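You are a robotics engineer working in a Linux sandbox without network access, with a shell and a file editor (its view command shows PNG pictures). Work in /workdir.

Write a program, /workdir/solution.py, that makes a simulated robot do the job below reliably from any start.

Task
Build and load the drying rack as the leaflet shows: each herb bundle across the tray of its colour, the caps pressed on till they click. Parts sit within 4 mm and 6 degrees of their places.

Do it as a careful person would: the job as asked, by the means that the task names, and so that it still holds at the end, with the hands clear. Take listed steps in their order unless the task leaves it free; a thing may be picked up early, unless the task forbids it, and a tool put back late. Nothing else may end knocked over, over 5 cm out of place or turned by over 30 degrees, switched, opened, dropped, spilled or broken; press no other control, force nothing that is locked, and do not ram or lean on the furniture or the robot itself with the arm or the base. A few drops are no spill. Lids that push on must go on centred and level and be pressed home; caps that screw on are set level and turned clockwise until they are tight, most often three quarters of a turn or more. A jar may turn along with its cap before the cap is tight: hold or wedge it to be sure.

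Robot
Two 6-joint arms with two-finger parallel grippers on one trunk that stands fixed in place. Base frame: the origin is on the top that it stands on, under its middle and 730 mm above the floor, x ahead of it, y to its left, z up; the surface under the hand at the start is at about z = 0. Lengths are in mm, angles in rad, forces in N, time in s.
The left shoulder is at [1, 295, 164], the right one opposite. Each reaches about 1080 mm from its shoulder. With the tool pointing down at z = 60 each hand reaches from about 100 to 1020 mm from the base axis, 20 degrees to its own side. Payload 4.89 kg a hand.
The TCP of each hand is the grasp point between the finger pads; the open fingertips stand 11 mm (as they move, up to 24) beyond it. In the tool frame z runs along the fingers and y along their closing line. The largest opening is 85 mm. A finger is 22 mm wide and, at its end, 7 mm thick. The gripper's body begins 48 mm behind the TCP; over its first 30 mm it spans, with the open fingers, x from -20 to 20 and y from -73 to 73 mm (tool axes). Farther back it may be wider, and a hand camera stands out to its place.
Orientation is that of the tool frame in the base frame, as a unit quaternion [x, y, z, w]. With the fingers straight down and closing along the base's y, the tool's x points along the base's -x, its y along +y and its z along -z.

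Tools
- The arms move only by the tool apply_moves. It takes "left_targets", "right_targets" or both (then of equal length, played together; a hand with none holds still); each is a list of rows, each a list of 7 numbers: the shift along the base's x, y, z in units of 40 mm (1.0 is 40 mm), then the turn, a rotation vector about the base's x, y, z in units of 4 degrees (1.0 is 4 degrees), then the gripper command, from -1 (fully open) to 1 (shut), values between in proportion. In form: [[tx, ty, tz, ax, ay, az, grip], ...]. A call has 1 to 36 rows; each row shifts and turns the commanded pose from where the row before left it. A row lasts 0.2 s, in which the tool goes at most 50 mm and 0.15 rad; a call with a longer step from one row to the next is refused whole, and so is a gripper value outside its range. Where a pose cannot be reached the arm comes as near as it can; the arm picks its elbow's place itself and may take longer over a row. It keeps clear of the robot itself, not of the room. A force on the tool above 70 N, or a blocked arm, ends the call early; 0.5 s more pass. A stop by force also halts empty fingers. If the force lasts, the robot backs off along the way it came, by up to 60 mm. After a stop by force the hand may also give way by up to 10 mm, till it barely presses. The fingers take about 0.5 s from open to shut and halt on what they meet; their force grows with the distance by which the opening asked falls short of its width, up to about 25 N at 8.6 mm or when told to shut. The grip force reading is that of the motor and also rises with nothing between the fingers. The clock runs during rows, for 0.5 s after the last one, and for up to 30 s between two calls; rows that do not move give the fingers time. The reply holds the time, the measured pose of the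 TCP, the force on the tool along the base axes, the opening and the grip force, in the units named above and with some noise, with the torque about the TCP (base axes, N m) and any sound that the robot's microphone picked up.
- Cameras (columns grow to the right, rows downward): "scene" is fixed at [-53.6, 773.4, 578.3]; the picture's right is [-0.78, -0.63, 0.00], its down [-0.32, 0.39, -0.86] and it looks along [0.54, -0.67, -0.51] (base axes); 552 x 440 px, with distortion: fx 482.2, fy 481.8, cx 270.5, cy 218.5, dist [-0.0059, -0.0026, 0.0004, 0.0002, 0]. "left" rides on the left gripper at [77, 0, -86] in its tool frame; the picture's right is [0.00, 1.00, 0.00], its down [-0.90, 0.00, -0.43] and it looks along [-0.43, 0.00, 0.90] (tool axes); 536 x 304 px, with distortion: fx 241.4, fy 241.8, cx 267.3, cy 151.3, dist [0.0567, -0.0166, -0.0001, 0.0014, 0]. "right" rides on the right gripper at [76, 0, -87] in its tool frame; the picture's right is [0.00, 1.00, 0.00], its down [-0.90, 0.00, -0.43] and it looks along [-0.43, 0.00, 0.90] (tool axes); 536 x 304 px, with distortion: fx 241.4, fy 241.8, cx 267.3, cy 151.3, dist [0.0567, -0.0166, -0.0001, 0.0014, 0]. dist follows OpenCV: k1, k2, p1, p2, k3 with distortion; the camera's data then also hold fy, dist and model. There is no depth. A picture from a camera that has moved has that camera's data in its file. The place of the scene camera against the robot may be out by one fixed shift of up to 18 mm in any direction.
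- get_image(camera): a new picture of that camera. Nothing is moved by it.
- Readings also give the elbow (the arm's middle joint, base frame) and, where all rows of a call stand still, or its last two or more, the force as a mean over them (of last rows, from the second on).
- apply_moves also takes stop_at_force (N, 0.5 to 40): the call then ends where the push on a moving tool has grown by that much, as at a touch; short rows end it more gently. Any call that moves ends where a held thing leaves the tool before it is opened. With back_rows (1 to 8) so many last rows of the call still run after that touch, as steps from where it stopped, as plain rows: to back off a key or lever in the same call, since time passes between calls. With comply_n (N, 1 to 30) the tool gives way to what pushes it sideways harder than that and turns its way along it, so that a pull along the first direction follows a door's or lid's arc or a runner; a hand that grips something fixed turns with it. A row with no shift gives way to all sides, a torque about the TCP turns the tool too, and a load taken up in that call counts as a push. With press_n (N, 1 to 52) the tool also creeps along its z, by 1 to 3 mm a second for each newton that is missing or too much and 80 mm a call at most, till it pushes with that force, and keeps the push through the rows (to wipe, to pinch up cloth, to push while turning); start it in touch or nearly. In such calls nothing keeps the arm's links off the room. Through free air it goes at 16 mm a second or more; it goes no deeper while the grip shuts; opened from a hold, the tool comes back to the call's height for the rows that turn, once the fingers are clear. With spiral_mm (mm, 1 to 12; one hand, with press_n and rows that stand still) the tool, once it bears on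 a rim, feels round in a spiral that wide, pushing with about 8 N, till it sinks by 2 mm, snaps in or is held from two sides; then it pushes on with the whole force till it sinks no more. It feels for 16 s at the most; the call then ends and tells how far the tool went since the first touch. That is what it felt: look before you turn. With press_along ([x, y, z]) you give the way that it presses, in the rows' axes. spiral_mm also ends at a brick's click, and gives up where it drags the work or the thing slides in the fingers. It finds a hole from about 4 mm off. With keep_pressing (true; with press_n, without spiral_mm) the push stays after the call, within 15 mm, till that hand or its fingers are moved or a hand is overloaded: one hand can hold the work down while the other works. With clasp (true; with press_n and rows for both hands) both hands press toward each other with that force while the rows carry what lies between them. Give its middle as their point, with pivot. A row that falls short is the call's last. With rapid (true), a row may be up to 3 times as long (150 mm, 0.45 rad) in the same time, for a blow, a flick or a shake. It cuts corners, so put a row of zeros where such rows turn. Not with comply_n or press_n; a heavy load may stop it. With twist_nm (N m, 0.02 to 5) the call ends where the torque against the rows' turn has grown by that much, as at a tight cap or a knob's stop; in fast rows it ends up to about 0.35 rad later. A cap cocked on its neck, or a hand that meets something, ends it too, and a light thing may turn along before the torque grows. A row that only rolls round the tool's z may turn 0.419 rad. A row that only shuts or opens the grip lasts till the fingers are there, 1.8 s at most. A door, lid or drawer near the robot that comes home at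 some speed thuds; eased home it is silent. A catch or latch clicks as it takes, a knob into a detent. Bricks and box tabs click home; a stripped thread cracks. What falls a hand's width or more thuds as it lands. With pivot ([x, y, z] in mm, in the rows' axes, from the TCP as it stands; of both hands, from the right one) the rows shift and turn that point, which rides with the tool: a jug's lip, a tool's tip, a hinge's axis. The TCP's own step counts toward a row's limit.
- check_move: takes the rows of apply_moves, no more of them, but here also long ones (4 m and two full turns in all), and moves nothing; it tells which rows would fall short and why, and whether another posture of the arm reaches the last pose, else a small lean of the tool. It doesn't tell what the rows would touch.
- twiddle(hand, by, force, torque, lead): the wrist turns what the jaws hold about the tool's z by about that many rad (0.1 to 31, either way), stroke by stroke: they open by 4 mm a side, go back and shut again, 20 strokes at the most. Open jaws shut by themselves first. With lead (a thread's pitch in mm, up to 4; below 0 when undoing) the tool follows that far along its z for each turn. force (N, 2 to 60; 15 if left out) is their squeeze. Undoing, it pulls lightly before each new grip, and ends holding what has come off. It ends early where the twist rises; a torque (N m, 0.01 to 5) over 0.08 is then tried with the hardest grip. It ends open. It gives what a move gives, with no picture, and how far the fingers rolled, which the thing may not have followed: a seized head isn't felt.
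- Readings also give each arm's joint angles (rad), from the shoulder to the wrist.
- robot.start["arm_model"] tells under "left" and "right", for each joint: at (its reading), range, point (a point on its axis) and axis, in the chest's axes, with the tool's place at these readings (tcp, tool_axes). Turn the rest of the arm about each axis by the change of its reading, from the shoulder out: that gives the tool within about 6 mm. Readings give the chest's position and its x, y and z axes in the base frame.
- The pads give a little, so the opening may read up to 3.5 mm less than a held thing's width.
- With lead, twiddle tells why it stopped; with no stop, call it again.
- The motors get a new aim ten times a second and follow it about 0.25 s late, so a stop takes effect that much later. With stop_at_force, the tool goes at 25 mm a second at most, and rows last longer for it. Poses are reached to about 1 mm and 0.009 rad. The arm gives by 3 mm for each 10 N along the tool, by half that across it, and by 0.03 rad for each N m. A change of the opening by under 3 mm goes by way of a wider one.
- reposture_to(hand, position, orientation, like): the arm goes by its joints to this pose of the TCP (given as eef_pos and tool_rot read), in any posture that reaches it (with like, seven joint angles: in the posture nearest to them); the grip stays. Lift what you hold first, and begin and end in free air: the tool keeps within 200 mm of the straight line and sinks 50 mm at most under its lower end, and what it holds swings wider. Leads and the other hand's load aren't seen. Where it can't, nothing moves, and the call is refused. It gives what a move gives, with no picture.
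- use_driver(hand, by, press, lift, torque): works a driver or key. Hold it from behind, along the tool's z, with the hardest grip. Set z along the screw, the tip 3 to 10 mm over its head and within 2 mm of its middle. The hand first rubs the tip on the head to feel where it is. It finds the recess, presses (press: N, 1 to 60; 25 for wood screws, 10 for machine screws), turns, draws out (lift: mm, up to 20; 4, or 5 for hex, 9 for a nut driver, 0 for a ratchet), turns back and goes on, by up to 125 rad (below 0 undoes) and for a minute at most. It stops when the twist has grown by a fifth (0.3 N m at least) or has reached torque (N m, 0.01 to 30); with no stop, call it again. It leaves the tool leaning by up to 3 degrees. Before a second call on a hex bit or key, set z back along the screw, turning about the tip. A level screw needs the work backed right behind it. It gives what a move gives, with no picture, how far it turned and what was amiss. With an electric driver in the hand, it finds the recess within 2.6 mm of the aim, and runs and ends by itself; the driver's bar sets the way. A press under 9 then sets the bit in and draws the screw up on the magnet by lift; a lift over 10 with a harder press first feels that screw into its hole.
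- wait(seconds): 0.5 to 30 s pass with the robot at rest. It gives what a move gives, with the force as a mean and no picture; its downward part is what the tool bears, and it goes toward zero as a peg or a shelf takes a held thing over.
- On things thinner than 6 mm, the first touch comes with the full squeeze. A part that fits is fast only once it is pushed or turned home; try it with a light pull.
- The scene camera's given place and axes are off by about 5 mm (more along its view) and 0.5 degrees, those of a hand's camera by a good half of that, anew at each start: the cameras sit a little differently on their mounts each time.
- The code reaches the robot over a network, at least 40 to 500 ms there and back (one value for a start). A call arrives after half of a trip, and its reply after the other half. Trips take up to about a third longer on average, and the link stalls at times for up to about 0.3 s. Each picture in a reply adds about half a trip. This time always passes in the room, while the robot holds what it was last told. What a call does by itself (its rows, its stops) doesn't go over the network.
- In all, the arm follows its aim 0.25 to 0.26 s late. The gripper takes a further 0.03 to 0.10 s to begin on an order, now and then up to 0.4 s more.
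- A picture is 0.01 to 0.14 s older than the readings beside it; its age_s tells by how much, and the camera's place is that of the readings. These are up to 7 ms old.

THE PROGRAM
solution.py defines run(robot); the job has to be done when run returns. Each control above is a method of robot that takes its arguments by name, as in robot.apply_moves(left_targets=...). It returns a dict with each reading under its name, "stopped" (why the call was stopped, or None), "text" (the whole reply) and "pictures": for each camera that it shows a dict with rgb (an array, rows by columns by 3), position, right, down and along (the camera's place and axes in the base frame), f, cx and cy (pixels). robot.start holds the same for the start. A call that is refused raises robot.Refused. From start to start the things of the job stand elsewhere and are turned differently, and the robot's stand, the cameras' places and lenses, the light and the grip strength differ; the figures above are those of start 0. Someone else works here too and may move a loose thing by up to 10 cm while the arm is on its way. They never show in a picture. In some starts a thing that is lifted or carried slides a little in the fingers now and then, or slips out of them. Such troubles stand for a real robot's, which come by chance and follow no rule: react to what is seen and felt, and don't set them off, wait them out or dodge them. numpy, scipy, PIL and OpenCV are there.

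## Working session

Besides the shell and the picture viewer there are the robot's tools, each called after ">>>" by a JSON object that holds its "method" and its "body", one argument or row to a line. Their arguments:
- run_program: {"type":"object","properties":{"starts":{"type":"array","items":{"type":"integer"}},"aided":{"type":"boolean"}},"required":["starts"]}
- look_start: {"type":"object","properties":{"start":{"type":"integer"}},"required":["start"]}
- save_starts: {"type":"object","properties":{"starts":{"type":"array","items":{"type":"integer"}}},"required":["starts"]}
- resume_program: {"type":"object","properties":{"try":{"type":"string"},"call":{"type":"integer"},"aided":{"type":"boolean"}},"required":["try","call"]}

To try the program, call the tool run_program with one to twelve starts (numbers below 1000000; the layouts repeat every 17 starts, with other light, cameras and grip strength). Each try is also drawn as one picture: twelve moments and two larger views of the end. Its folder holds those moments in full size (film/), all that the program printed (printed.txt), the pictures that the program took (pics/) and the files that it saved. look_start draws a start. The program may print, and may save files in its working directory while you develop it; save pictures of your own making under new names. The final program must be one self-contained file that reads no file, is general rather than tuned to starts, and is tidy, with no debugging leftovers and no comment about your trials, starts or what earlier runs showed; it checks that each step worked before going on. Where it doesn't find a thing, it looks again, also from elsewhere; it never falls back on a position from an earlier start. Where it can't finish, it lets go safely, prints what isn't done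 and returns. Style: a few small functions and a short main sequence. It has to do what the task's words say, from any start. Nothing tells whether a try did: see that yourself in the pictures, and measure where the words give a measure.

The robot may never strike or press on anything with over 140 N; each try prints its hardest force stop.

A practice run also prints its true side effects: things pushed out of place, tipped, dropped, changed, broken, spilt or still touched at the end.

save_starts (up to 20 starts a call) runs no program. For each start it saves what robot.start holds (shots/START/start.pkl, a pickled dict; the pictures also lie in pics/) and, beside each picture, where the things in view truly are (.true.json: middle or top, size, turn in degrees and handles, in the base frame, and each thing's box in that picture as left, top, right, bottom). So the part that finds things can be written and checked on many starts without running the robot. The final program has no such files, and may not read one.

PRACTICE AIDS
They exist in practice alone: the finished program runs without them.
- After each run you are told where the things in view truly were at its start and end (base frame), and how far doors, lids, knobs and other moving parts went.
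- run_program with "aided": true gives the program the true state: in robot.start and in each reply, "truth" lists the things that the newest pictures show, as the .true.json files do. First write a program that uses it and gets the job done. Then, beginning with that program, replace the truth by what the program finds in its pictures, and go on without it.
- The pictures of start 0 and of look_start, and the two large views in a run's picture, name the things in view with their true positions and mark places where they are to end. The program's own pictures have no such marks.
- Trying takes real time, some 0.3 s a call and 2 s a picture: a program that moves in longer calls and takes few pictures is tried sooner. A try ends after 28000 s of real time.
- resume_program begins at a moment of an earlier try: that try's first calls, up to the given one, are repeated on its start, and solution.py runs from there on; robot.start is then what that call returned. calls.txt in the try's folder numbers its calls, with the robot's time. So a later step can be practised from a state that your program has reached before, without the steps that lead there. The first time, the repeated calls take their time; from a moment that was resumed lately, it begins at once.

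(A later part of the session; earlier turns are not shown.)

```bash
cd /workdir; grep -E "^[0-9]|rack foot|leaflet|sign" /tmp/l.txt | cut -c1-90; python3 -c "
import pickle
for i in range(17):
    s=pickle.load(open(f'shots/{i}/start.pkl','rb'))
    p=s['pictures']
    print(i,s['left_eef_pos'],s['right_eef_pos'],s['left_tool_rot'],s['arm_model']['left']['point'][0],s['arm_model']['right']['point'][0],s['chest position'],p['left']['rgb'].shape,p['left']['f'],p['right']['f'],p['scene']['position'])
"
```

```text
0 16
    drying sign [438.0, 253.0, 54.0] [66.0, 16.0, 66.0] 0.0 0
    rack foot [437.0, -48.0, 16.0] [190.0, 116.0, 32.0] 75.0 0
1 16
    drying sign [438.0, 203.0, 54.0] [66.0, 16.0, 66.0] 0.0 0
    rack foot [374.0, -103.0, 16.0] [190.0, 116.0, 32.0] -74.0 0
2 16
    drying sign [438.0, 303.0, 54.0] [66.0, 16.0, 66.0] 0.0 0
    rack foot [384.0, 33.0, 16.0] [190.0, 116.0, 32.0] -95.0 0
3 16
    drying sign [438.0, 303.0, 54.0] [66.0, 16.0, 66.0] 0.0 0
    rack foot [305.0, 4.0, 16.0] [190.0, 116.0, 32.0] 1.0 0
    rack leaflet [632.0, 5.0, 133.0] [420.0, 193.0, 265.0] -90.0 0
4 16
    drying sign [438.0, 303.0, 54.0] [66.0, 16.0, 66.0] 0.0 0
    rack foot [397.0, 29.0, 16.0] [190.0, 116.0, 32.0] -87.0 0
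5 16
    drying sign [438.0, 203.0, 54.0] [66.0, 16.0, 66.0] 0.0 0
    rack foot [432.0, -99.0, 16.0] [190.0, 116.0, 32.0] -96.0 0
    rack leaflet [632.0, -95.0, 133.0] [420.0, 193.0, 265.0] -90.0 0
6 16
    drying sign [438.0, 203.0, 54.0] [66.0, 16.0, 66.0] 0.0 0
    rack foot [429.0, -95.0, 16.0] [190.0, 116.0, 32.0] 85.0 0
7 16
    drying sign [438.0, 303.0, 54.0] [66.0, 16.0, 66.0] 0.0 0
    rack foot [415.0, 36.0, 16.0] [190.0, 116.0, 32.0] -96.0 0
8 16
    drying sign [438.0, 303.0, 54.0] [66.0, 16.0, 66.0] 0.0 0
    rack foot [393.0, 45.0, 16.0] [190.0, 116.0, 32.0] 1.0 0
9 16
    drying sign [438.0, 203.0, 54.0] [66.0, 16.0, 66.0] 0.0 0
    rack foot [409.0, -71.0, 16.0] [190.0, 116.0, 32.0] -95.0 0
10 16
    drying sign [438.0, 303.0, 54.0] [66.0, 16.0, 66.0] 0.0 0
    rack foot [335.0, 6.0, 16.0] [190.0, 116.0, 32.0] -23.0 0
11 16
    drying sign [438.0, 203.0, 54.0] [66.0, 16.0, 66.0] 0.0 0
    rack foot [374.0, -62.0, 16.0] [190.0, 116.0, 32.0] 172.0 0
12 16
    drying sign [438.0, 303.0, 54.0] [66.0, 16.0, 66.0] 0.0 0
    rack foot [401.0, 26.0, 16.0] [190.0, 116.0, 32.0] -96.0 0
13 16
    drying sign [438.0, 203.0, 54.0] [66.0, 16.0, 66.0] 0.0 0
    rack foot [418.0, -70.0, 16.0] [190.0, 116.0, 32.0] -178.0 0
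14 16
    drying sign [438.0, 203.0, 54.0] [66.0, 16.0, 66.0] 0.0 0
    rack foot [406.0, -63.0, 16.0] [190.0, 116.0, 32.0] 173.0 0
15 16
    drying sign [438.0, 203.0, 54.0] [66.0, 16.0, 66.0] 0.0 0
    rack foot [408.0, -76.0, 16.0] [190.0, 116.0, 32.0] 82.0 0
16 16
    drying sign [438.0, 253.0, 54.0] [66.0, 16.0, 66.0] 0.0 0
    rack foot [427.0, -24.0, 16.0] [190.0, 116.0, 32.0] 91.0 0
0 [559.6, 37.8, 329.4] [604.2, -444.6, 333.9] [0.0, 1.0, 0.0, 0.0] [60.0, 420.0, 0.0] [60.0, -420.0, 0.0] [0.1, -0.1, 164.0] (304, 536, 3) 241.4 241.4 [-53.6 773.4 578.3]
1 [551.8, 100.1, 272.0] [566.1, -565.8, 297.3] [0.0, 1.0, 0.0, 0.0] [60.0, 420.0, 0.0] [60.0, -420.0, 0.0] [0.1, 0.0, 164.0] (304, 536, 3) 241.4 241.4 [  46.4  112.4 1133.9]
2 [623.8, 223.3, 321.0] [629.7, -318.7, 278.1] [0.0, 1.0, 0.0, 0.0] [60.0, 420.0, 0.0] [60.0, -420.0, 0.0] [0.0, -0.0, 163.9] (304, 536, 3) 241.4 241.4 [-23.4 804.4 656.9]
3 [552.7, 95.1, 310.0] [658.3, -389.6, 281.5] [0.0, 1.0, 0.0, 0.0] [60.0, 420.0, 0.0] [60.0, -420.0, 0.0] [-0.0, -0.1, 164.2] (304, 536, 3) 241.4 241.4 [-462.3 2049.9  742.9]
4 [505.9, 242.8, 255.2] [634.9, -243.7, 263.1] [0.0, 1.0, 0.0, 0.0] [60.0, 420.0, 0.0] [60.0, -420.0, 0.0] [0.0, -0.1, 164.1] (304, 536, 3) 241.4 241.4 [-1320.9  2018.2  1338. ]
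5 [473.4, 35.9, 297.6] [557.4, -478.4, 292.3] [0.0, 1.0, 0.0, 0.0] [60.0, 420.0, 0.0] [60.0, -420.0, 0.0] [-0.1, -0.1, 164.0] (304, 536, 3) 241.4 241.4 [-504.9 1268.   862.1]
6 [474.1, -26.2, 264.7] [512.8, -511.9, 278.8] [0.0, 1.0, 0.0, 0.0] [60.0, 420.0, 0.0] [60.0, -420.0, 0.0] [0.1, -0.0, 164.1] (304, 536, 3) 241.4 241.4 [-133.1 1133.3  669.9]
7 [573.1, 366.3, 247.1] [636.1, -217.5, 250.6] [0.0, 1.0, 0.0, 0.0] [60.0, 420.0, 0.0] [60.0, -420.0, 0.0] [-0.0, 0.0, 164.1] (304, 536, 3) 241.4 241.4 [-84.5  -3.6 827.3]
8 [548.7, 117.4, 292.6] [540.6, -369.3, 329.2] [0.0, 1.0, 0.0, 0.0] [60.0, 420.0, 0.0] [60.0, -420.0, 0.0] [-0.1, 0.1, 164.0] (304, 536, 3) 241.4 241.4 [   6.6    7.4 1129.1]
9 [551.6, 101.7, 267.3] [571.8, -473.2, 273.8] [0.0, 1.0, 0.0, 0.0] [60.0, 420.0, 0.0] [60.0, -420.0, 0.0] [-0.1, 0.3, 163.9] (304, 536, 3) 241.4 241.4 [  42.9  -75.5 1104.9]
10 [540.1, 152.0, 271.8] [617.0, -400.7, 314.2] [0.0, 1.0, 0.0, 0.0] [60.0, 420.0, 0.0] [60.0, -420.0, 0.0] [-0.0, -0.0, 163.9] (304, 536, 3) 241.4 241.4 [  62.3   95.  1169.1]
11 [559.7, 40.1, 338.3] [452.2, -554.2, 312.3] [0.0, 1.0, 0.0, 0.0] [60.0, 420.0, 0.0] [60.0, -420.0, 0.0] [0.1, 0.1, 164.1] (304, 536, 3) 241.4 241.4 [  36.9  -42.  1148.8]
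12 [543.0, 140.7, 349.4] [634.6, -401.9, 271.9] [0.0, 1.0, 0.0, 0.0] [60.0, 420.0, 0.0] [60.0, -420.0, 0.0] [-0.0, 0.1, 164.2] (304, 536, 3) 241.4 241.4 [-350.5 1469.3  898. ]
13 [472.9, -41.9, 293.5] [423.9, -431.5, 287.6] [0.0, 1.0, 0.0, 0.0] [60.0, 420.0, 0.0] [60.0, -420.0, 0.0] [0.1, 0.1, 164.1] (304, 536, 3) 241.4 241.4 [  38.4    4.3 1103.4]
14 [557.0, 67.5, 337.3] [580.9, -448.2, 348.3] [0.0, 1.0, 0.0, 0.0] [60.0, 420.0, 0.0] [60.0, -420.0, 0.0] [-0.2, -0.0, 164.2] (304, 536, 3) 241.4 241.4 [-700.  2451.8  919.9]
15 [559.1, 47.4, 307.7] [555.2, -518.6, 259.1] [0.0, 1.0, 0.0, 0.0] [60.0, 420.0, 0.0] [60.0, -420.0, 0.0] [-0.0, -0.0, 164.1] (304, 536, 3) 241.4 241.4 [ 57.  718.7 663.7]
16 [558.4, 53.7, 333.4] [467.2, -310.3, 341.6] [0.0, 1.0, 0.0, 0.0] [60.0, 420.0, 0.0] [60.0, -420.0, 0.0] [0.1, -0.1, 164.0] (304, 536, 3) 241.4 241.4 [-84.3 -11.2 828.1]
```

```bash
cd /workdir; python3 -c "
import cv2
a=cv2.imread('runs/002_start1/pics/000_scene.png'); cv2.imwrite('/tmp/a.png',cv2.resize(a,None,fx=2.5,fy=2.5,interpolation=cv2.INTER_CUBIC))
"; ls runs/002_start1 runs/002_start1/pics
```

```text
runs/002_start1:
pics

runs/002_start1/pics:
000_left.json
000_left.png
000_right.json
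000_right.png
000_scene.json
000_scene.png
```

View /tmp/a.png

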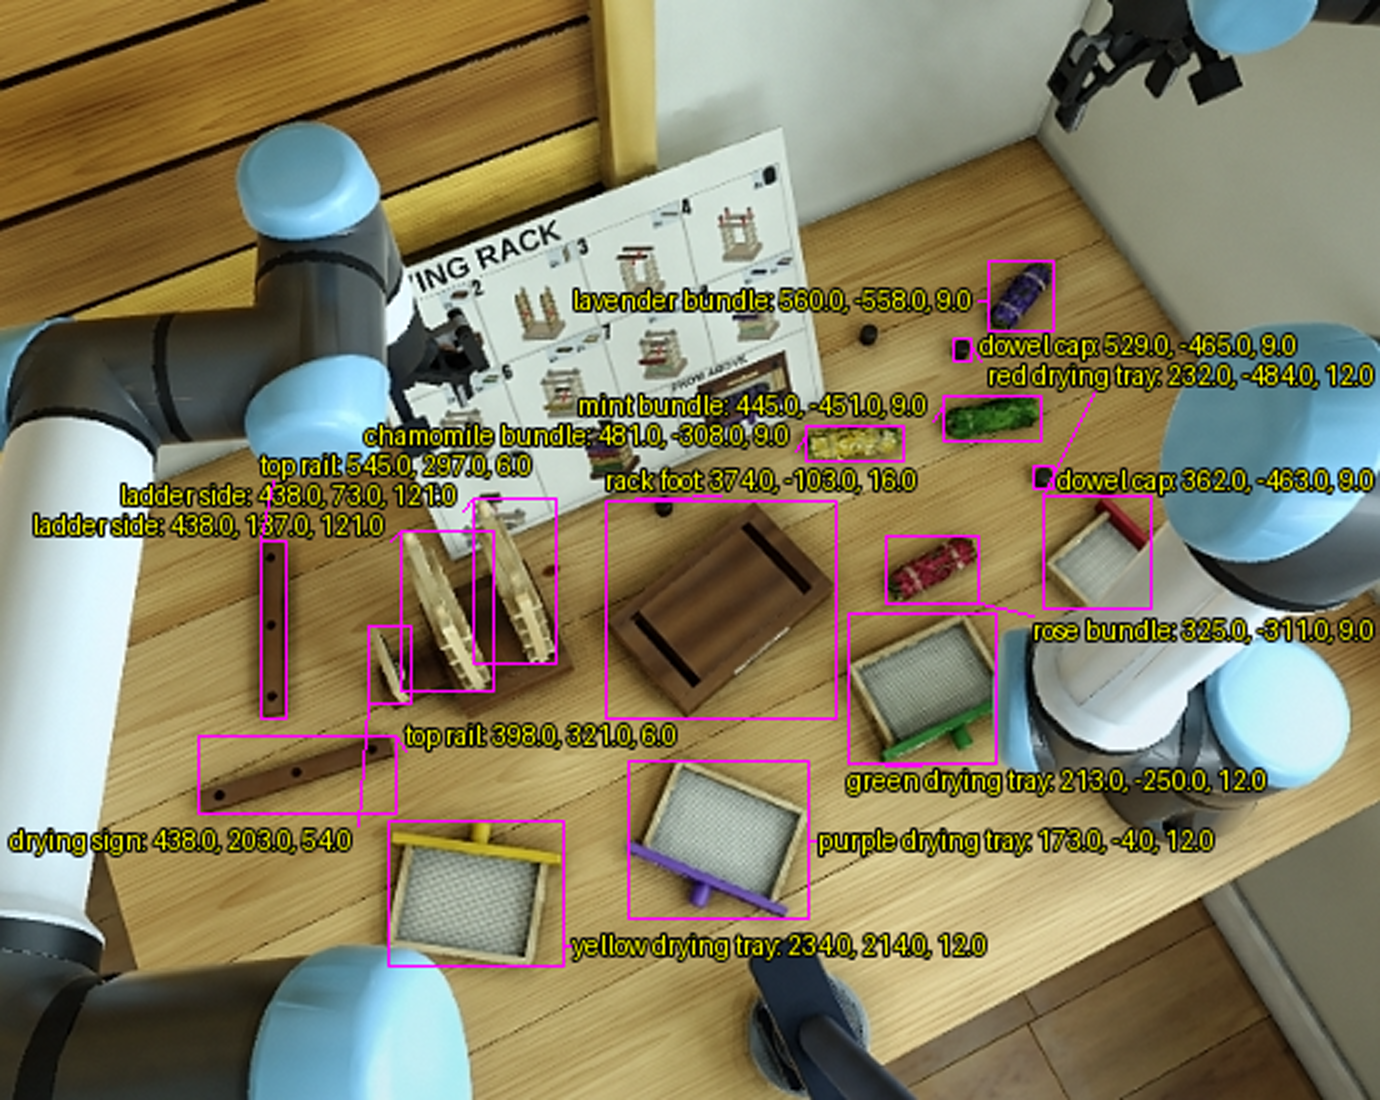

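```bash
mkdir -p /workdir/dev; cd /workdir; cat > dev/base0.py <<'EOF'
import numpy as np, cv2, pickle, time
from scipy.spatial.transform import Rotation as Rot

def rot(axis, deg):
    return Rot.from_euler(axis, deg, degrees=True).as_matrix()
DOWN = np.array([[-1.,0,0],[0,1,0],[0,0,-1]])

class Arm:
    def __init__(s, robot, side):
        s.robot, s.side = robot, side
        s.grip = -1.0
        s.read(robot.start)
    def read(s, r):
        s.r = r
        s.p = np.array(r[s.side+'_eef_pos'], float)
        s.R = Rot.from_quat(r[s.side+'_tool_rot']).as_matrix()
        s.q = np.array(r[s.side+'_joint angles'])
        s.F = np.array(r[s.side+'_ft_force'])
        s.w = r[s.side+'_gripper_width']
        return r
    def rows(s, p, R, step=40., astep=0.13):
        d = np.array(p, float)-s.p
        a = Rot.from_matrix(R@s.R.T).as_rotvec()
        n = int(max(1, np.ceil(np.linalg.norm(d)/step), np.ceil(np.linalg.norm(a)/astep)))
        return [[*(d/n/40), *(np.degrees(a)/n/4), s.grip]]*n
    def go(s, p, R=None, step=40., **kw):
        R = s.R if R is None else R
        rows = s.rows(p, R, step)
        for i in range(0, len(rows), 36):
            r = s.read(s.robot.apply_moves(**{s.side+'_targets': [[float(x) for x in w] for w in rows[i:i+36]]}, **kw))
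            if r['stopped']: print('stopped', r['stopped']); break
        print(s.side, 'go', np.round(p,1), '->', s.p, 'aerr', np.round(np.degrees(Rot.from_matrix(R@s.R.T).as_rotvec()),1), s.q, s.F, list(r.get('pictures',{})))
        return r
    def shot(s, name):
        r = s.robot.get_image(camera=s.side)
        pic = r['pictures'][s.side]
        pickle.dump((pic, s.p, s.R, r.get('truth')), open(name+'.pkl','wb'))
        return pic
    def view(s, at, R, dist, name):
        along = R@np.array([-0.431,0,0.902])
        cam = np.array(at)-along*dist
        s.go(cam-R@np.array([77,0,-86.]), R)
        return s.shot(name)
EOF
cat dev/base0.py > solution.py; cat >> solution.py <<'EOF'

def run(robot):
    L = Arm(robot,'left'); Rr = Arm(robot,'right')
    print(robot.start.get('truth'))
    r = L.go(L.p+[0,0,60])
    print(r['text']); print(r.keys())
    # camera upright, looking forward and down
    R1 = rot('z',180)@DOWN
    L.go([400,0,420], rot('z',-90)@DOWN)
    L.go([400,0,420], R1)
    L.shot('a0')
    R2 = rot('y',-70)@R1
    L.go([400,-45,350], R2)
    L.shot('a1')
    R2 = rot('y',-80)@R1
    k=0
    for (x,z) in [(660,200),(610,130)]:
        for y in (60,-45,-150):
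            L.view([x,y,z], R2, 175, f'b{k}'); k+=1
    R2 = rot('y',-65)@R1
    for y in (-150,-45):
        L.view([575,y,50], R2, 175, f'b{k}'); k+=1
    r=robot.get_image(camera='scene'); print(r['text'])
EOF
```

```text
(no output)
```

>>> {"method": "run_program", "body": {
  "starts": [0],
  "aided": true
}}

```text
start 0: the program ran to its end; ended at 28 s after 23 calls; force stops 0; side effects: none; picture: runs/003_start0/film.png
truly, at the start (base frame, mm): rack foot middle [437.0, -48.0, 16.0], turned 75.0 degrees; ladder side middle [438.0, 187.0, 121.0], turned -90.0 degrees; top rail middle [377.0, 424.0, 6.0], turned -94.0 degrees; ladder side middle [438.0, 123.0, 121.0], turned -90.0 degrees; top rail middle [619.0, 373.0, 6.0], turned -136.0 degrees; green drying tray middle [256.0, -213.0, 12.0], turned -171.0 degrees; mint bundle middle [454.0, -323.0, 9.0], turned 164.0 degrees; yellow drying tray middle [250.0, 349.0, 12.0], turned -171.0 degrees; chamomile bundle middle [628.0, -336.0, 9.0], turned 23.0 degrees; red drying tray middle [258.0, -484.0, 12.0], turned 48.0 degrees; rose bundle middle [410.0, -223.0, 9.0], turned 111.0 degrees; purple drying tray middle [197.0, -36.0, 12.0], turned -158.0 degrees; lavender bundle middle [565.0, -459.0, 9.0], turned -166.0 degrees; drying sign middle [438.0, 253.0, 54.0], turned 0.0 degrees; dowel cap middle [479.0, -263.0, 9.0], turned -155.0 degrees; dowel cap middle [326.0, -99.0, 9.0], turned -72.0 degrees
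truly, at the end (base frame, mm): rack foot middle [444.0, -71.0, 16.0], turned 75.0 degrees; ladder side middle [438.0, 189.0, 121.0], turned -90.0 degrees; top rail middle [377.0, 424.0, 6.0], turned -94.0 degrees; ladder side middle [454.0, 121.0, 132.0], turned -90.0 degrees; top rail middle [619.0, 373.0, 6.0], turned -136.0 degrees; green drying tray middle [256.0, -213.0, 12.0], turned -171.0 degrees; mint bundle middle [454.0, -323.0, 9.0], turned 164.0 degrees; yellow drying tray middle [250.0, 349.0, 12.0], turned -171.0 degrees; chamomile bundle middle [628.0, -336.0, 9.0], turned 23.0 degrees; red drying tray middle [258.0, -484.0, 12.0], turned 48.0 degrees; rose bundle middle [410.0, -223.0, 9.0], turned 111.0 degrees; purple drying tray middle [197.0, -36.0, 12.0], turned -158.0 degrees; lavender bundle middle [565.0, -459.0, 9.0], turned -166.0 degrees; drying sign middle [438.0, 253.0, 54.0], turned 0.0 degrees; dowel cap middle [479.0, -263.0, 9.0], turned -155.0 degrees; dowel cap middle [484.0, -448.0, 9.0], turned 36.0 degrees
right_elbow', "left joints allow a turn about the tool's z of", 'chest position', 'chest axes', 'truth', 'pictures'])
left go [400   0 420] -> [400.5   1.  418.3] aerr [-0.1  0.2  0.3] [ 0.641  0.089  0.     1.295  1.386  1.576 -0.935] [ 0.5  0.1 -0.6] []
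left go [400   0 420] -> [401.5   0.  420.1] aerr [-0.5  0.3 -0.5] [ 0.642  0.094  0.     1.283  1.377  1.578 -2.492] [-0.8  0.5  0. ] []
left go [400 -45 350] -> [399.9 -45.1 350.2] aerr [-0.1 -0.1  0.5] [ 1.047  0.19   0.     2.004  3.142  2.513 -2.615] [-0.2  0.3  0.8] []
stopped stopped in row 7 (left hand): the arm was blocked (forearm on something outside); the commanded pose is now the measured one
left go [589.   60.  210.9] -> [522.9  32.3 254.3] aerr [ 0.3 -2.8  0.2] [ 0.737  0.463  0.     2.117  3.854  2.281 -2.941] [ 0.4  0.  -0.3] []
stopped stopped in row 2 (left hand): the arm was blocked (forearm on something outside); the commanded pose is now the measured one
left go [589.  -45.  210.9] -> [519.8  19.4 252.7] aerr [ 0.4 -2.2  0.2] [ 0.763  0.489  0.     2.089  3.857  2.309 -2.936] [ 0.9 -0.7 -0.5] []
stopped stopped in row 3 (left hand): the arm was blocked (forearm on something outside); the commanded pose is now the measured one
left go [ 589.  -150.   210.9] -> [529.5  -9.2 247.4] aerr [ 0.2 -2.3  0.1] [ 0.794  0.543  0.     2.004  3.815  2.339 -2.925] [-1.1  0.3  0.1] []
stopped stopped in row 3 (left hand): the arm was blocked (forearm on something outside); the commanded pose is now the measured one
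left go [539.   60.  140.9] -> [516.7   3.4 228.4] aerr [ 0.5 -1.4  0.6] [ 0.794  0.569  0.     2.059  3.92   2.334 -2.937] [-0.1 -0.3  0.6] []
stopped stopped in row 3 (left hand): the arm was blocked (forearm on something outside); the commanded pose is now the measured one
left go [539.  -45.  140.9] -> [520.5 -10.9 207.7] aerr [ 0.5 -1.   0.6] [ 0.81   0.641  0.     2.016  3.955  2.351 -2.937] [-0.4 -0.4 -0.2] []
stopped stopped in row 4 (left hand): the arm was blocked (forearm on something outside); the commanded pose is now the measured one
left go [ 539.  -150.   140.9] -> [ 539.9 -147.4  165.6] aerr [ 0.9  0.2 -0.3] [ 0.949  0.915  0.     1.576  3.773  2.505 -2.892] [ 0.5  0.7 -0.3] []
left go [ 509.2 -150.    78.9] -> [ 507.6 -149.5   78.8] aerr [-0.2  0.3 -0.1] [ 0.97   0.88   0.     1.702  3.466  2.421 -2.594] [-0.5  0.2  0.4] []
left go [509.2 -45.   78.9] -> [509.1 -46.1  80.8] aerr [ 0.2 -0.2  0.3] [ 0.85   0.778  0.     1.984  3.716  2.314 -2.69 ] [0.  0.3 0. ] []
taken
```

```bash
cd /workdir; ls runs/003_start0 runs/003_start0/*/; head -c 3500 runs/003_start0/printed.txt | tail -c 1500; echo; cat runs/003_start0/printed.txt | grep -v "^\[{" | head -40 | cut -c1-900; cat runs/003_start0/calls.txt | cut -c1-200
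```

```text
runs/003_start0:
a0.pkl
a1.pkl
b0.pkl
b1.pkl
b2.pkl
b3.pkl
b4.pkl
b5.pkl
b6.pkl
b7.pkl
calls.txt
film
film.png
pics
printed.txt
solution.py

runs/003_start0/film/:
00_0s.png
01_8s.png
02_8s.png
03_14s.png
04_14s.png
05_20s.png
06_20s.png
07_26s.png
08_26s.png
09_28s.png
10_28s.png
11_28s.png

runs/003_start0/pics/:
000_left.json
000_left.png
000_right.json
000_right.png
000_scene.json
000_scene.png
005_left.json
005_left.png
007_left.json
007_left.png
010_left.json
010_left.png
012_left.json
012_left.png
014_left.json
014_left.png
017_left.json
017_left.png
019_left.json
019_left.png
021_left.json
021_left.png
024_left.json
024_left.png
026_left.json
026_left.png
027_scene.json
027_scene.png
479.0, -263.0, 9.0], 'size': [18.0, 18.0, 18.0], 'yaw': -155.0, 'tilt': 0, 'foot_top_z': [0.0, 18.0]}, {'name': 'dowel cap', 'centre': [326.0, -99.0, 9.0], 'size': [18.0, 18.0, 18.0], 'yaw': -72.0, 'tilt': 0, 'foot_top_z': [0.0, 18.0]}]
left go [559.6  37.8 389.4] -> [558.7  37.  390.1] aerr [0.  0.1 0. ] [0.44  0.304 0.    1.108 1.412 1.571 0.44 ] [-0.2 -0.7 -0.6] []
clock: 1.0
left_eef_pos: [558.7, 37.0, 390.1]
left_tool_rot: [0.0, 1.0, 0.0, 0.001]
left_ft_force: [-0.2, -0.7, -0.6]
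left_wrist_torque: [0.02, 0.0, 0.0]
left_gripper_width: 84.9
left_grip_force: 0.1
left_joint angles: [0.44, 0.304, 0.0, 1.108, 1.412, 1.571, 0.44]
left_elbow: [173.2, 360.3, 570.8]
right_eef_pos: [604.2, -444.6, 333.8]
right_tool_rot: [0.0, 1.0, 0.0, 0.0]
right_ft_force: [0.7, -0.5, 0.3]
right_wrist_torque: [0.0, 0.0, 0.01]
right_gripper_width: 85.0
right_grip_force: 0.0
right_joint angles: [-0.293, 0.086, 0.0, 1.515, 1.6, 1.571, -0.293]
right_elbow: [97.4, -424.3, 586.8]
left joints allow a turn about the tool's z of: [3.491, -2.618]
chest position: [0.1, -0.1, 164.0]
chest axes: [[1.0, 0.0, 0.0], [0.0, 1.0, 0.0], [0.0, 0.0, 1.0]]
dict_keys(['stopped', 'text', 'clock', 'left_eef_pos', 'left_tool_rot', 'left_ft_force', 'left_wrist_torque', 'left_gripper_width', 'left_grip_force', 'left_joint angles', 'left_elbow', 'right_eef_pos', 'right_tool_rot', 'right_ft_force', 'right_wrist_torque', 'right_gripper_width', 'right_grip_force', 'right_joint angles', 'right_elbow', "left joints allow a turn abou
left go [559.6  37.8 389.4] -> [558.7  37.  390.1] aerr [0.  0.1 0. ] [0.44  0.304 0.    1.108 1.412 1.571 0.44 ] [-0.2 -0.7 -0.6] []
clock: 1.0
left_eef_pos: [558.7, 37.0, 390.1]
left_tool_rot: [0.0, 1.0, 0.0, 0.001]
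left_ft_force: [-0.2, -0.7, -0.6]
left_wrist_torque: [0.02, 0.0, 0.0]
left_gripper_width: 84.9
left_grip_force: 0.1
left_joint angles: [0.44, 0.304, 0.0, 1.108, 1.412, 1.571, 0.44]
left_elbow: [173.2, 360.3, 570.8]
right_eef_pos: [604.2, -444.6, 333.8]
right_tool_rot: [0.0, 1.0, 0.0, 0.0]
right_ft_force: [0.7, -0.5, 0.3]
right_wrist_torque: [0.0, 0.0, 0.01]
right_gripper_width: 85.0
right_grip_force: 0.0
right_joint angles: [-0.293, 0.086, 0.0, 1.515, 1.6, 1.571, -0.293]
right_elbow: [97.4, -424.3, 586.8]
left joints allow a turn about the tool's z of: [3.491, -2.618]
chest position: [0.1, -0.1, 164.0]
chest axes: [[1.0, 0.0, 0.0], [0.0, 1.0, 0.0], [0.0, 0.0, 1.0]]
dict_keys(['stopped', 'text', 'clock', 'left_eef_pos', 'left_tool_rot', 'left_ft_force', 'left_wrist_torque', 'left_gripper_width', 'left_grip_force', 'left_joint angles', 'left_elbow', 'right_eef_pos', 'right_tool_rot', 'right_ft_force', 'right_wrist_torque', 'right_gripper_width', 'right_grip_force', 'right_joint angles', 'right_elbow', "left joints allow a turn about the tool's z of", 'chest position', 'chest axes', 'truth', 'pictures'])
left go [400   0 420] -> [400.5   1.  418.3] aerr [-0.1  0.2  0.3] [ 0.641  0.089  0.     1.295  1.386  1.576 -0.935] [ 0.5  0.1 -0.6] []
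left go [400   0 420] -> [401.5   0.  420.1] aerr [-0.5  0.3 -0.5] [ 0.642  0.094  0.     1.283  1.377  1.578 -2.492] [-0.8  0.5  0. ] []
left go [400 -45 350] -> [399.9 -45.1 350.2] aerr [-0.1 -0.1  0.5] [ 1.047  0.19   0.     2.004  3.142  2.513 -2.615] [-0.2  0.3  0.8] []
stopped stopped in row 7 (left hand): the arm was blocked (forearm on something outside); the commanded pose is now the measured one
left go [589.   60.  210.9] -> [522.9  32.3 254.3] aerr [ 0.3 -2.8  0.2] [ 0.737  0.463  0.     2.117  3.854  2.281 -2.941] [ 0.4  0.  -0.3] []
stopped stopped in row 2 (left hand): the arm was blocked (forearm on something outside); the commanded pose is now the measured one
left go [589.  -45.  210.9] -> [519.8  19.4 252.7] aerr [ 0.4 -2.2  0.2] [ 0.763  0.489  0.     2.089  3.857  2.309 -2.936] [ 0.9 -0.7 -0.5] []
stopped stopped in row 3 (left hand): the arm was blocked (forearm on something outside); the commanded pose is now the measured one
left go [ 589.  -150.   210.9] -> [529.5  -9.2 247.4] aerr [ 0.2 -2.3  0.1] [ 0.794  0.543  0.     2.004  3.815  2.339 -2.925] [-1.1  0.3  0.1] []
stopped stopped in row 3 (left hand): the arm was blocked (forearm on something outside); the commanded pose is now the measured one
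left go [539.   60.  140.9] -> [516.7   3.4 228.4] aerr [ 0.5 -1.4  0.6] [ 0.794  0.569  0.     2.059  3.92   2.334 -2.937] [-0.1 -0.3  0.6] []
stopped stopped in row 3 (left hand): the arm was blocked (forearm on something outside); the commanded pose is now the measured one
left go [539.  -45.  140.9] -> [520.5 -10.9 207.7] aerr [ 0.5 -1.   0.6] [ 0.81   0.641  0.     2.016  3.955  2.351 -2.937] [-0.4 -0.4 -0.2] []
stopped stopped in row 4 (left hand): the arm was blocked (forearm on something outside); the commanded pose is now the measured one
left go [ 539.  -150.   140.9] -> [ 539.9 -147.4  165.6] aerr [ 0.9  0.2 -0.3] [ 0.949  0.915  0.     1.576  3.773  2.505 -2.892] [ 0.5  0.7 -0.3] []
left go [ 509.2 -150.    78.9] -> [ 507.6 -149.5   78.8] aerr [-0.2  0.3 -0.1] [ 0.97   0.88   0.     1.702  3.466  2.421 -2.594] [-0.5  0.2  0.4] []
left go [509.2 -45.   78.9] -> [509.1 -46.1  80.8] aerr [ 0.2 -0.2  0.3] [ 0.85   0.778  0.     1.984  3.716  2.314 -2.69 ] [0.  0.3 0. ] []
taken
1 1.0 s apply_moves
2 4.3 s apply_moves
3 7.6 s apply_moves
4 7.8 s get_image
5 10.6 s apply_moves
6 10.8 s get_image
7 13.8 s apply_moves
8 14.0 s get_image
9 15.9 s apply_moves
10 16.1 s get_image
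11 17.4 s apply_moves
12 17.5 s get_image
13 19.6 s apply_moves
14 19.8 s get_image
15 21.0 s apply_moves
16 21.2 s get_image
17 23.9 s apply_moves
18 24.1 s get_image
19 25.5 s apply_moves
20 25.7 s get_image
21 27.1 s apply_moves
22 27.3 s get_image
23 27.6 s get_image
```

View /workdir/runs/003_start0/film.png

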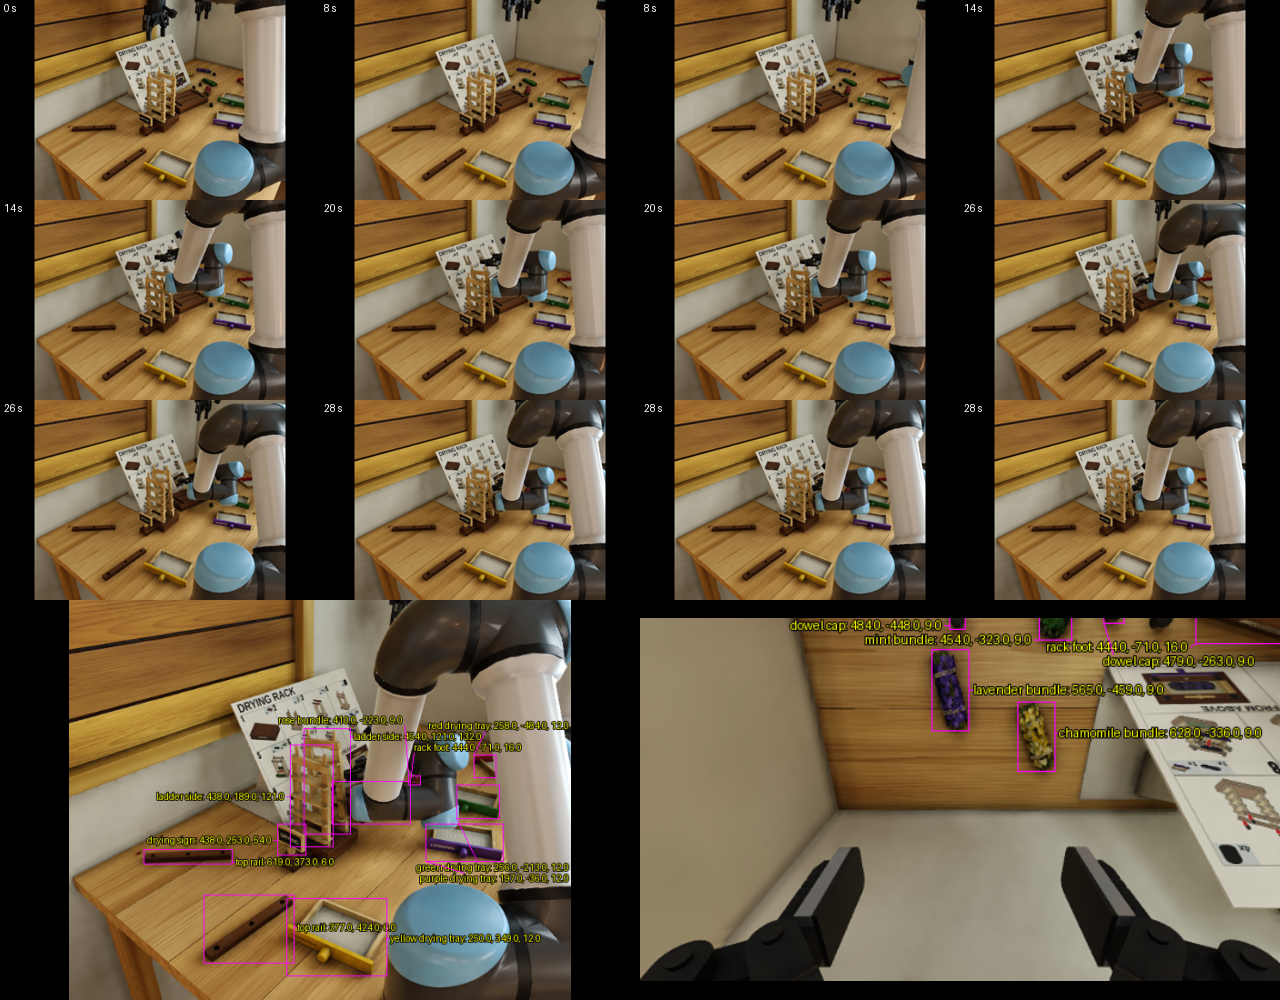

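```bash
cd /workdir; python3 -c "
import cv2,numpy as np,glob
fs=['007','010','014','021','024','026']
ims=[cv2.resize(cv2.imread(f'runs/003_start0/pics/{f}_left.png'),None,fx=1.6,fy=1.6,interpolation=cv2.INTER_CUBIC) for f in fs]
cv2.imwrite('/tmp/a.png',np.vstack([np.hstack(ims[i:i+2]) for i in (0,2,4)]))
"
```

```text
(no output)
```

View /tmp/a.png

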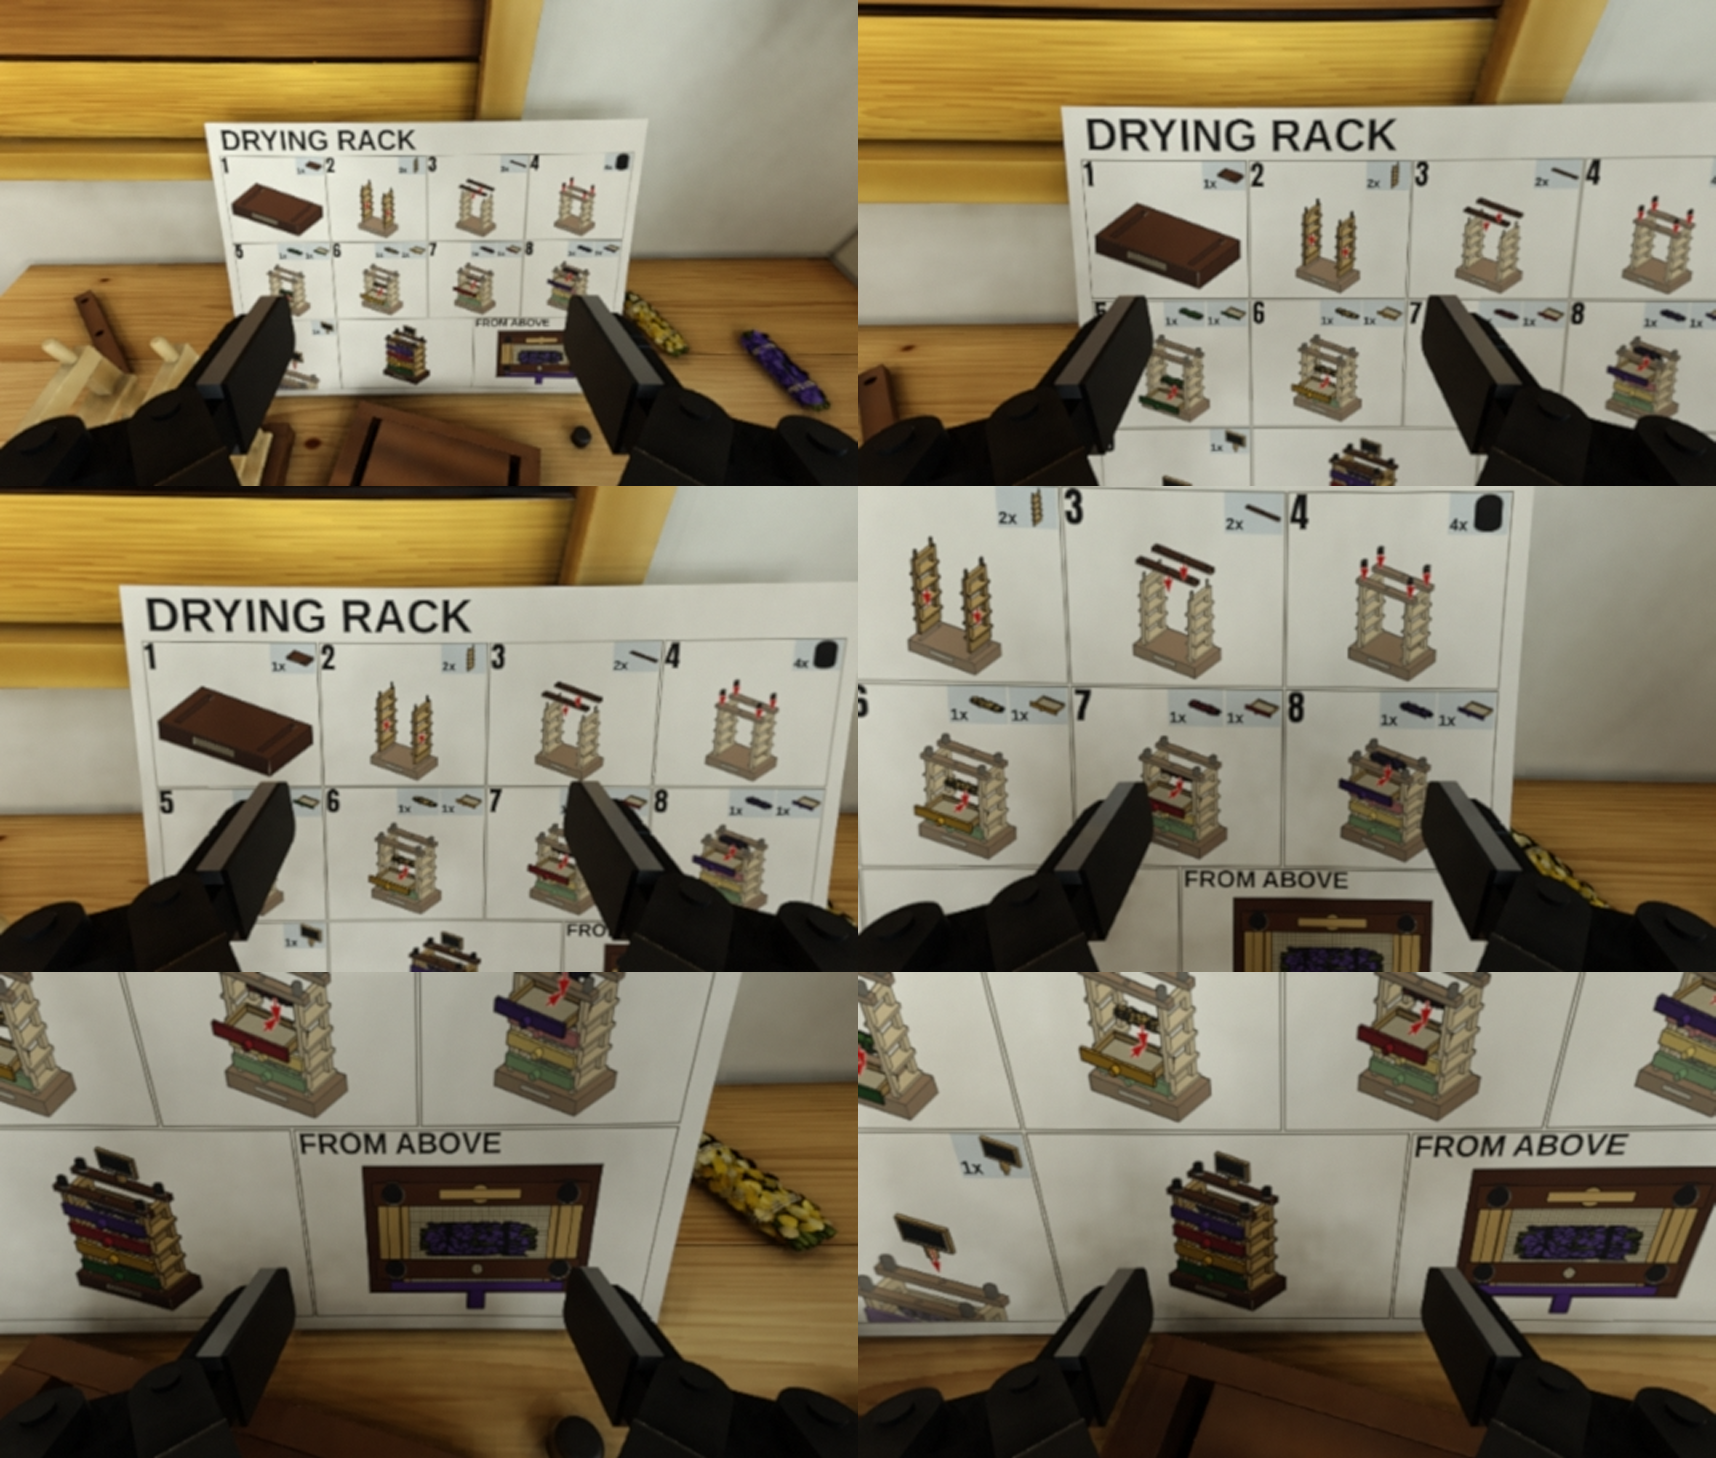

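```bash
cd /workdir; python3 - <<'EOF'
import json,numpy as np
import cv2
W=np.full((17*0+1500,1800,3),255,np.uint8)
for i in range(17):
    T={}
    for c in ['scene','left','right']:
        for t in json.load(open(f'shots/{i}/pics/000_{c}.true.json'))['things']:
            T[(t['name'],tuple(t['centre']))]=t
    s=''
    ox,oy=(i%4)*450+225,(i//4)*300+270
    def P(x,y): return (int(ox-y*.33),int(oy-x*.33))
    cv2.putText(W,str(i),(ox-215,oy-240),0,.6,(0,0,0),1)
    for b in (420,-420): cv2.circle(W,P(60,b),25,(200,150,100),-1)
    for k,t in sorted(T.items()):
        x,y,_=t['centre']; d=min(np.hypot(x-60,y-420),np.hypot(x-60,y+420))
        if d<250: s+=f" {t['name'].split()[0]}({x:.0f},{y:.0f},{t['yaw']:.0f}) d={d:.0f};"
        a=np.radians(t['yaw']); u=np.array([np.cos(a),np.sin(a)]); v=np.array([-u[1],u[0]]); c=np.array([x,y])
        L,B=t['size'][0]/2,t['size'][1]/2
        col={'green':(0,160,0),'mint':(0,160,0),'yellow':(0,200,220),'chamomile':(0,200,220),'red':(0,0,220),'rose':(0,0,220),'purple':(200,0,150),'lavender':(200,0,150)}.get(t['name'].split()[0],(40,40,40))
        cv2.polylines(W,[np.array([P(*(c+u*L*a+v*B*b)) for a,b in ((1,1),(1,-1),(-1,-1),(-1,1))])],True,col,1)
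        if 'tray' in t['name'] or 'foot' in t['name']: cv2.circle(W,P(*(c-v*B)),3,col,-1)
    print(i,s)
cv2.imwrite('/tmp/a.png',W)
EOF
```

```text
0  red(258,-484,48) d=208; yellow(250,349,-171) d=203;
1  green(213,-250,-90) d=229; red(232,-484,14) d=184;
2  yellow(238,270,48) d=233;
3  red(256,-404,69) d=197; yellow(280,414,-90) d=220;
4  green(148,-208,41) d=230; red(215,-426,132) d=155; yellow(275,438,134) d=216;
5  green(248,-292,-76) d=227; red(242,-497,161) d=198;
6  dowel(263,-367,-7) d=210; green(166,-199,81) d=245; red(204,-516,-93) d=173; rose(181,-361,-5) d=135; yellow(251,374,52) d=196;
7  green(227,-256,159) d=234; yellow(280,380,-98) d=224;
8  red(209,-275,-59) d=208; yellow(216,467,-58) d=163;
9  green(201,-261,68) d=213;
10  green(158,-218,-93) d=225; red(271,-474,-91) d=218; yellow(227,344,178) d=183;
11  green(224,-276,-129) d=218; red(209,-549,70) d=197; top(300,399,-150) d=241;
12  purple(245,252,-15) d=250; yellow(267,461,58) d=211;
13  red(239,-508,-127) d=199; yellow(241,332,85) d=201;
14  red(234,-516,127) d=199; yellow(193,226,136) d=235;
15  red(259,-540,167) d=232; yellow(189,274,-39) d=195;
16  red(203,-437,74) d=144;
```

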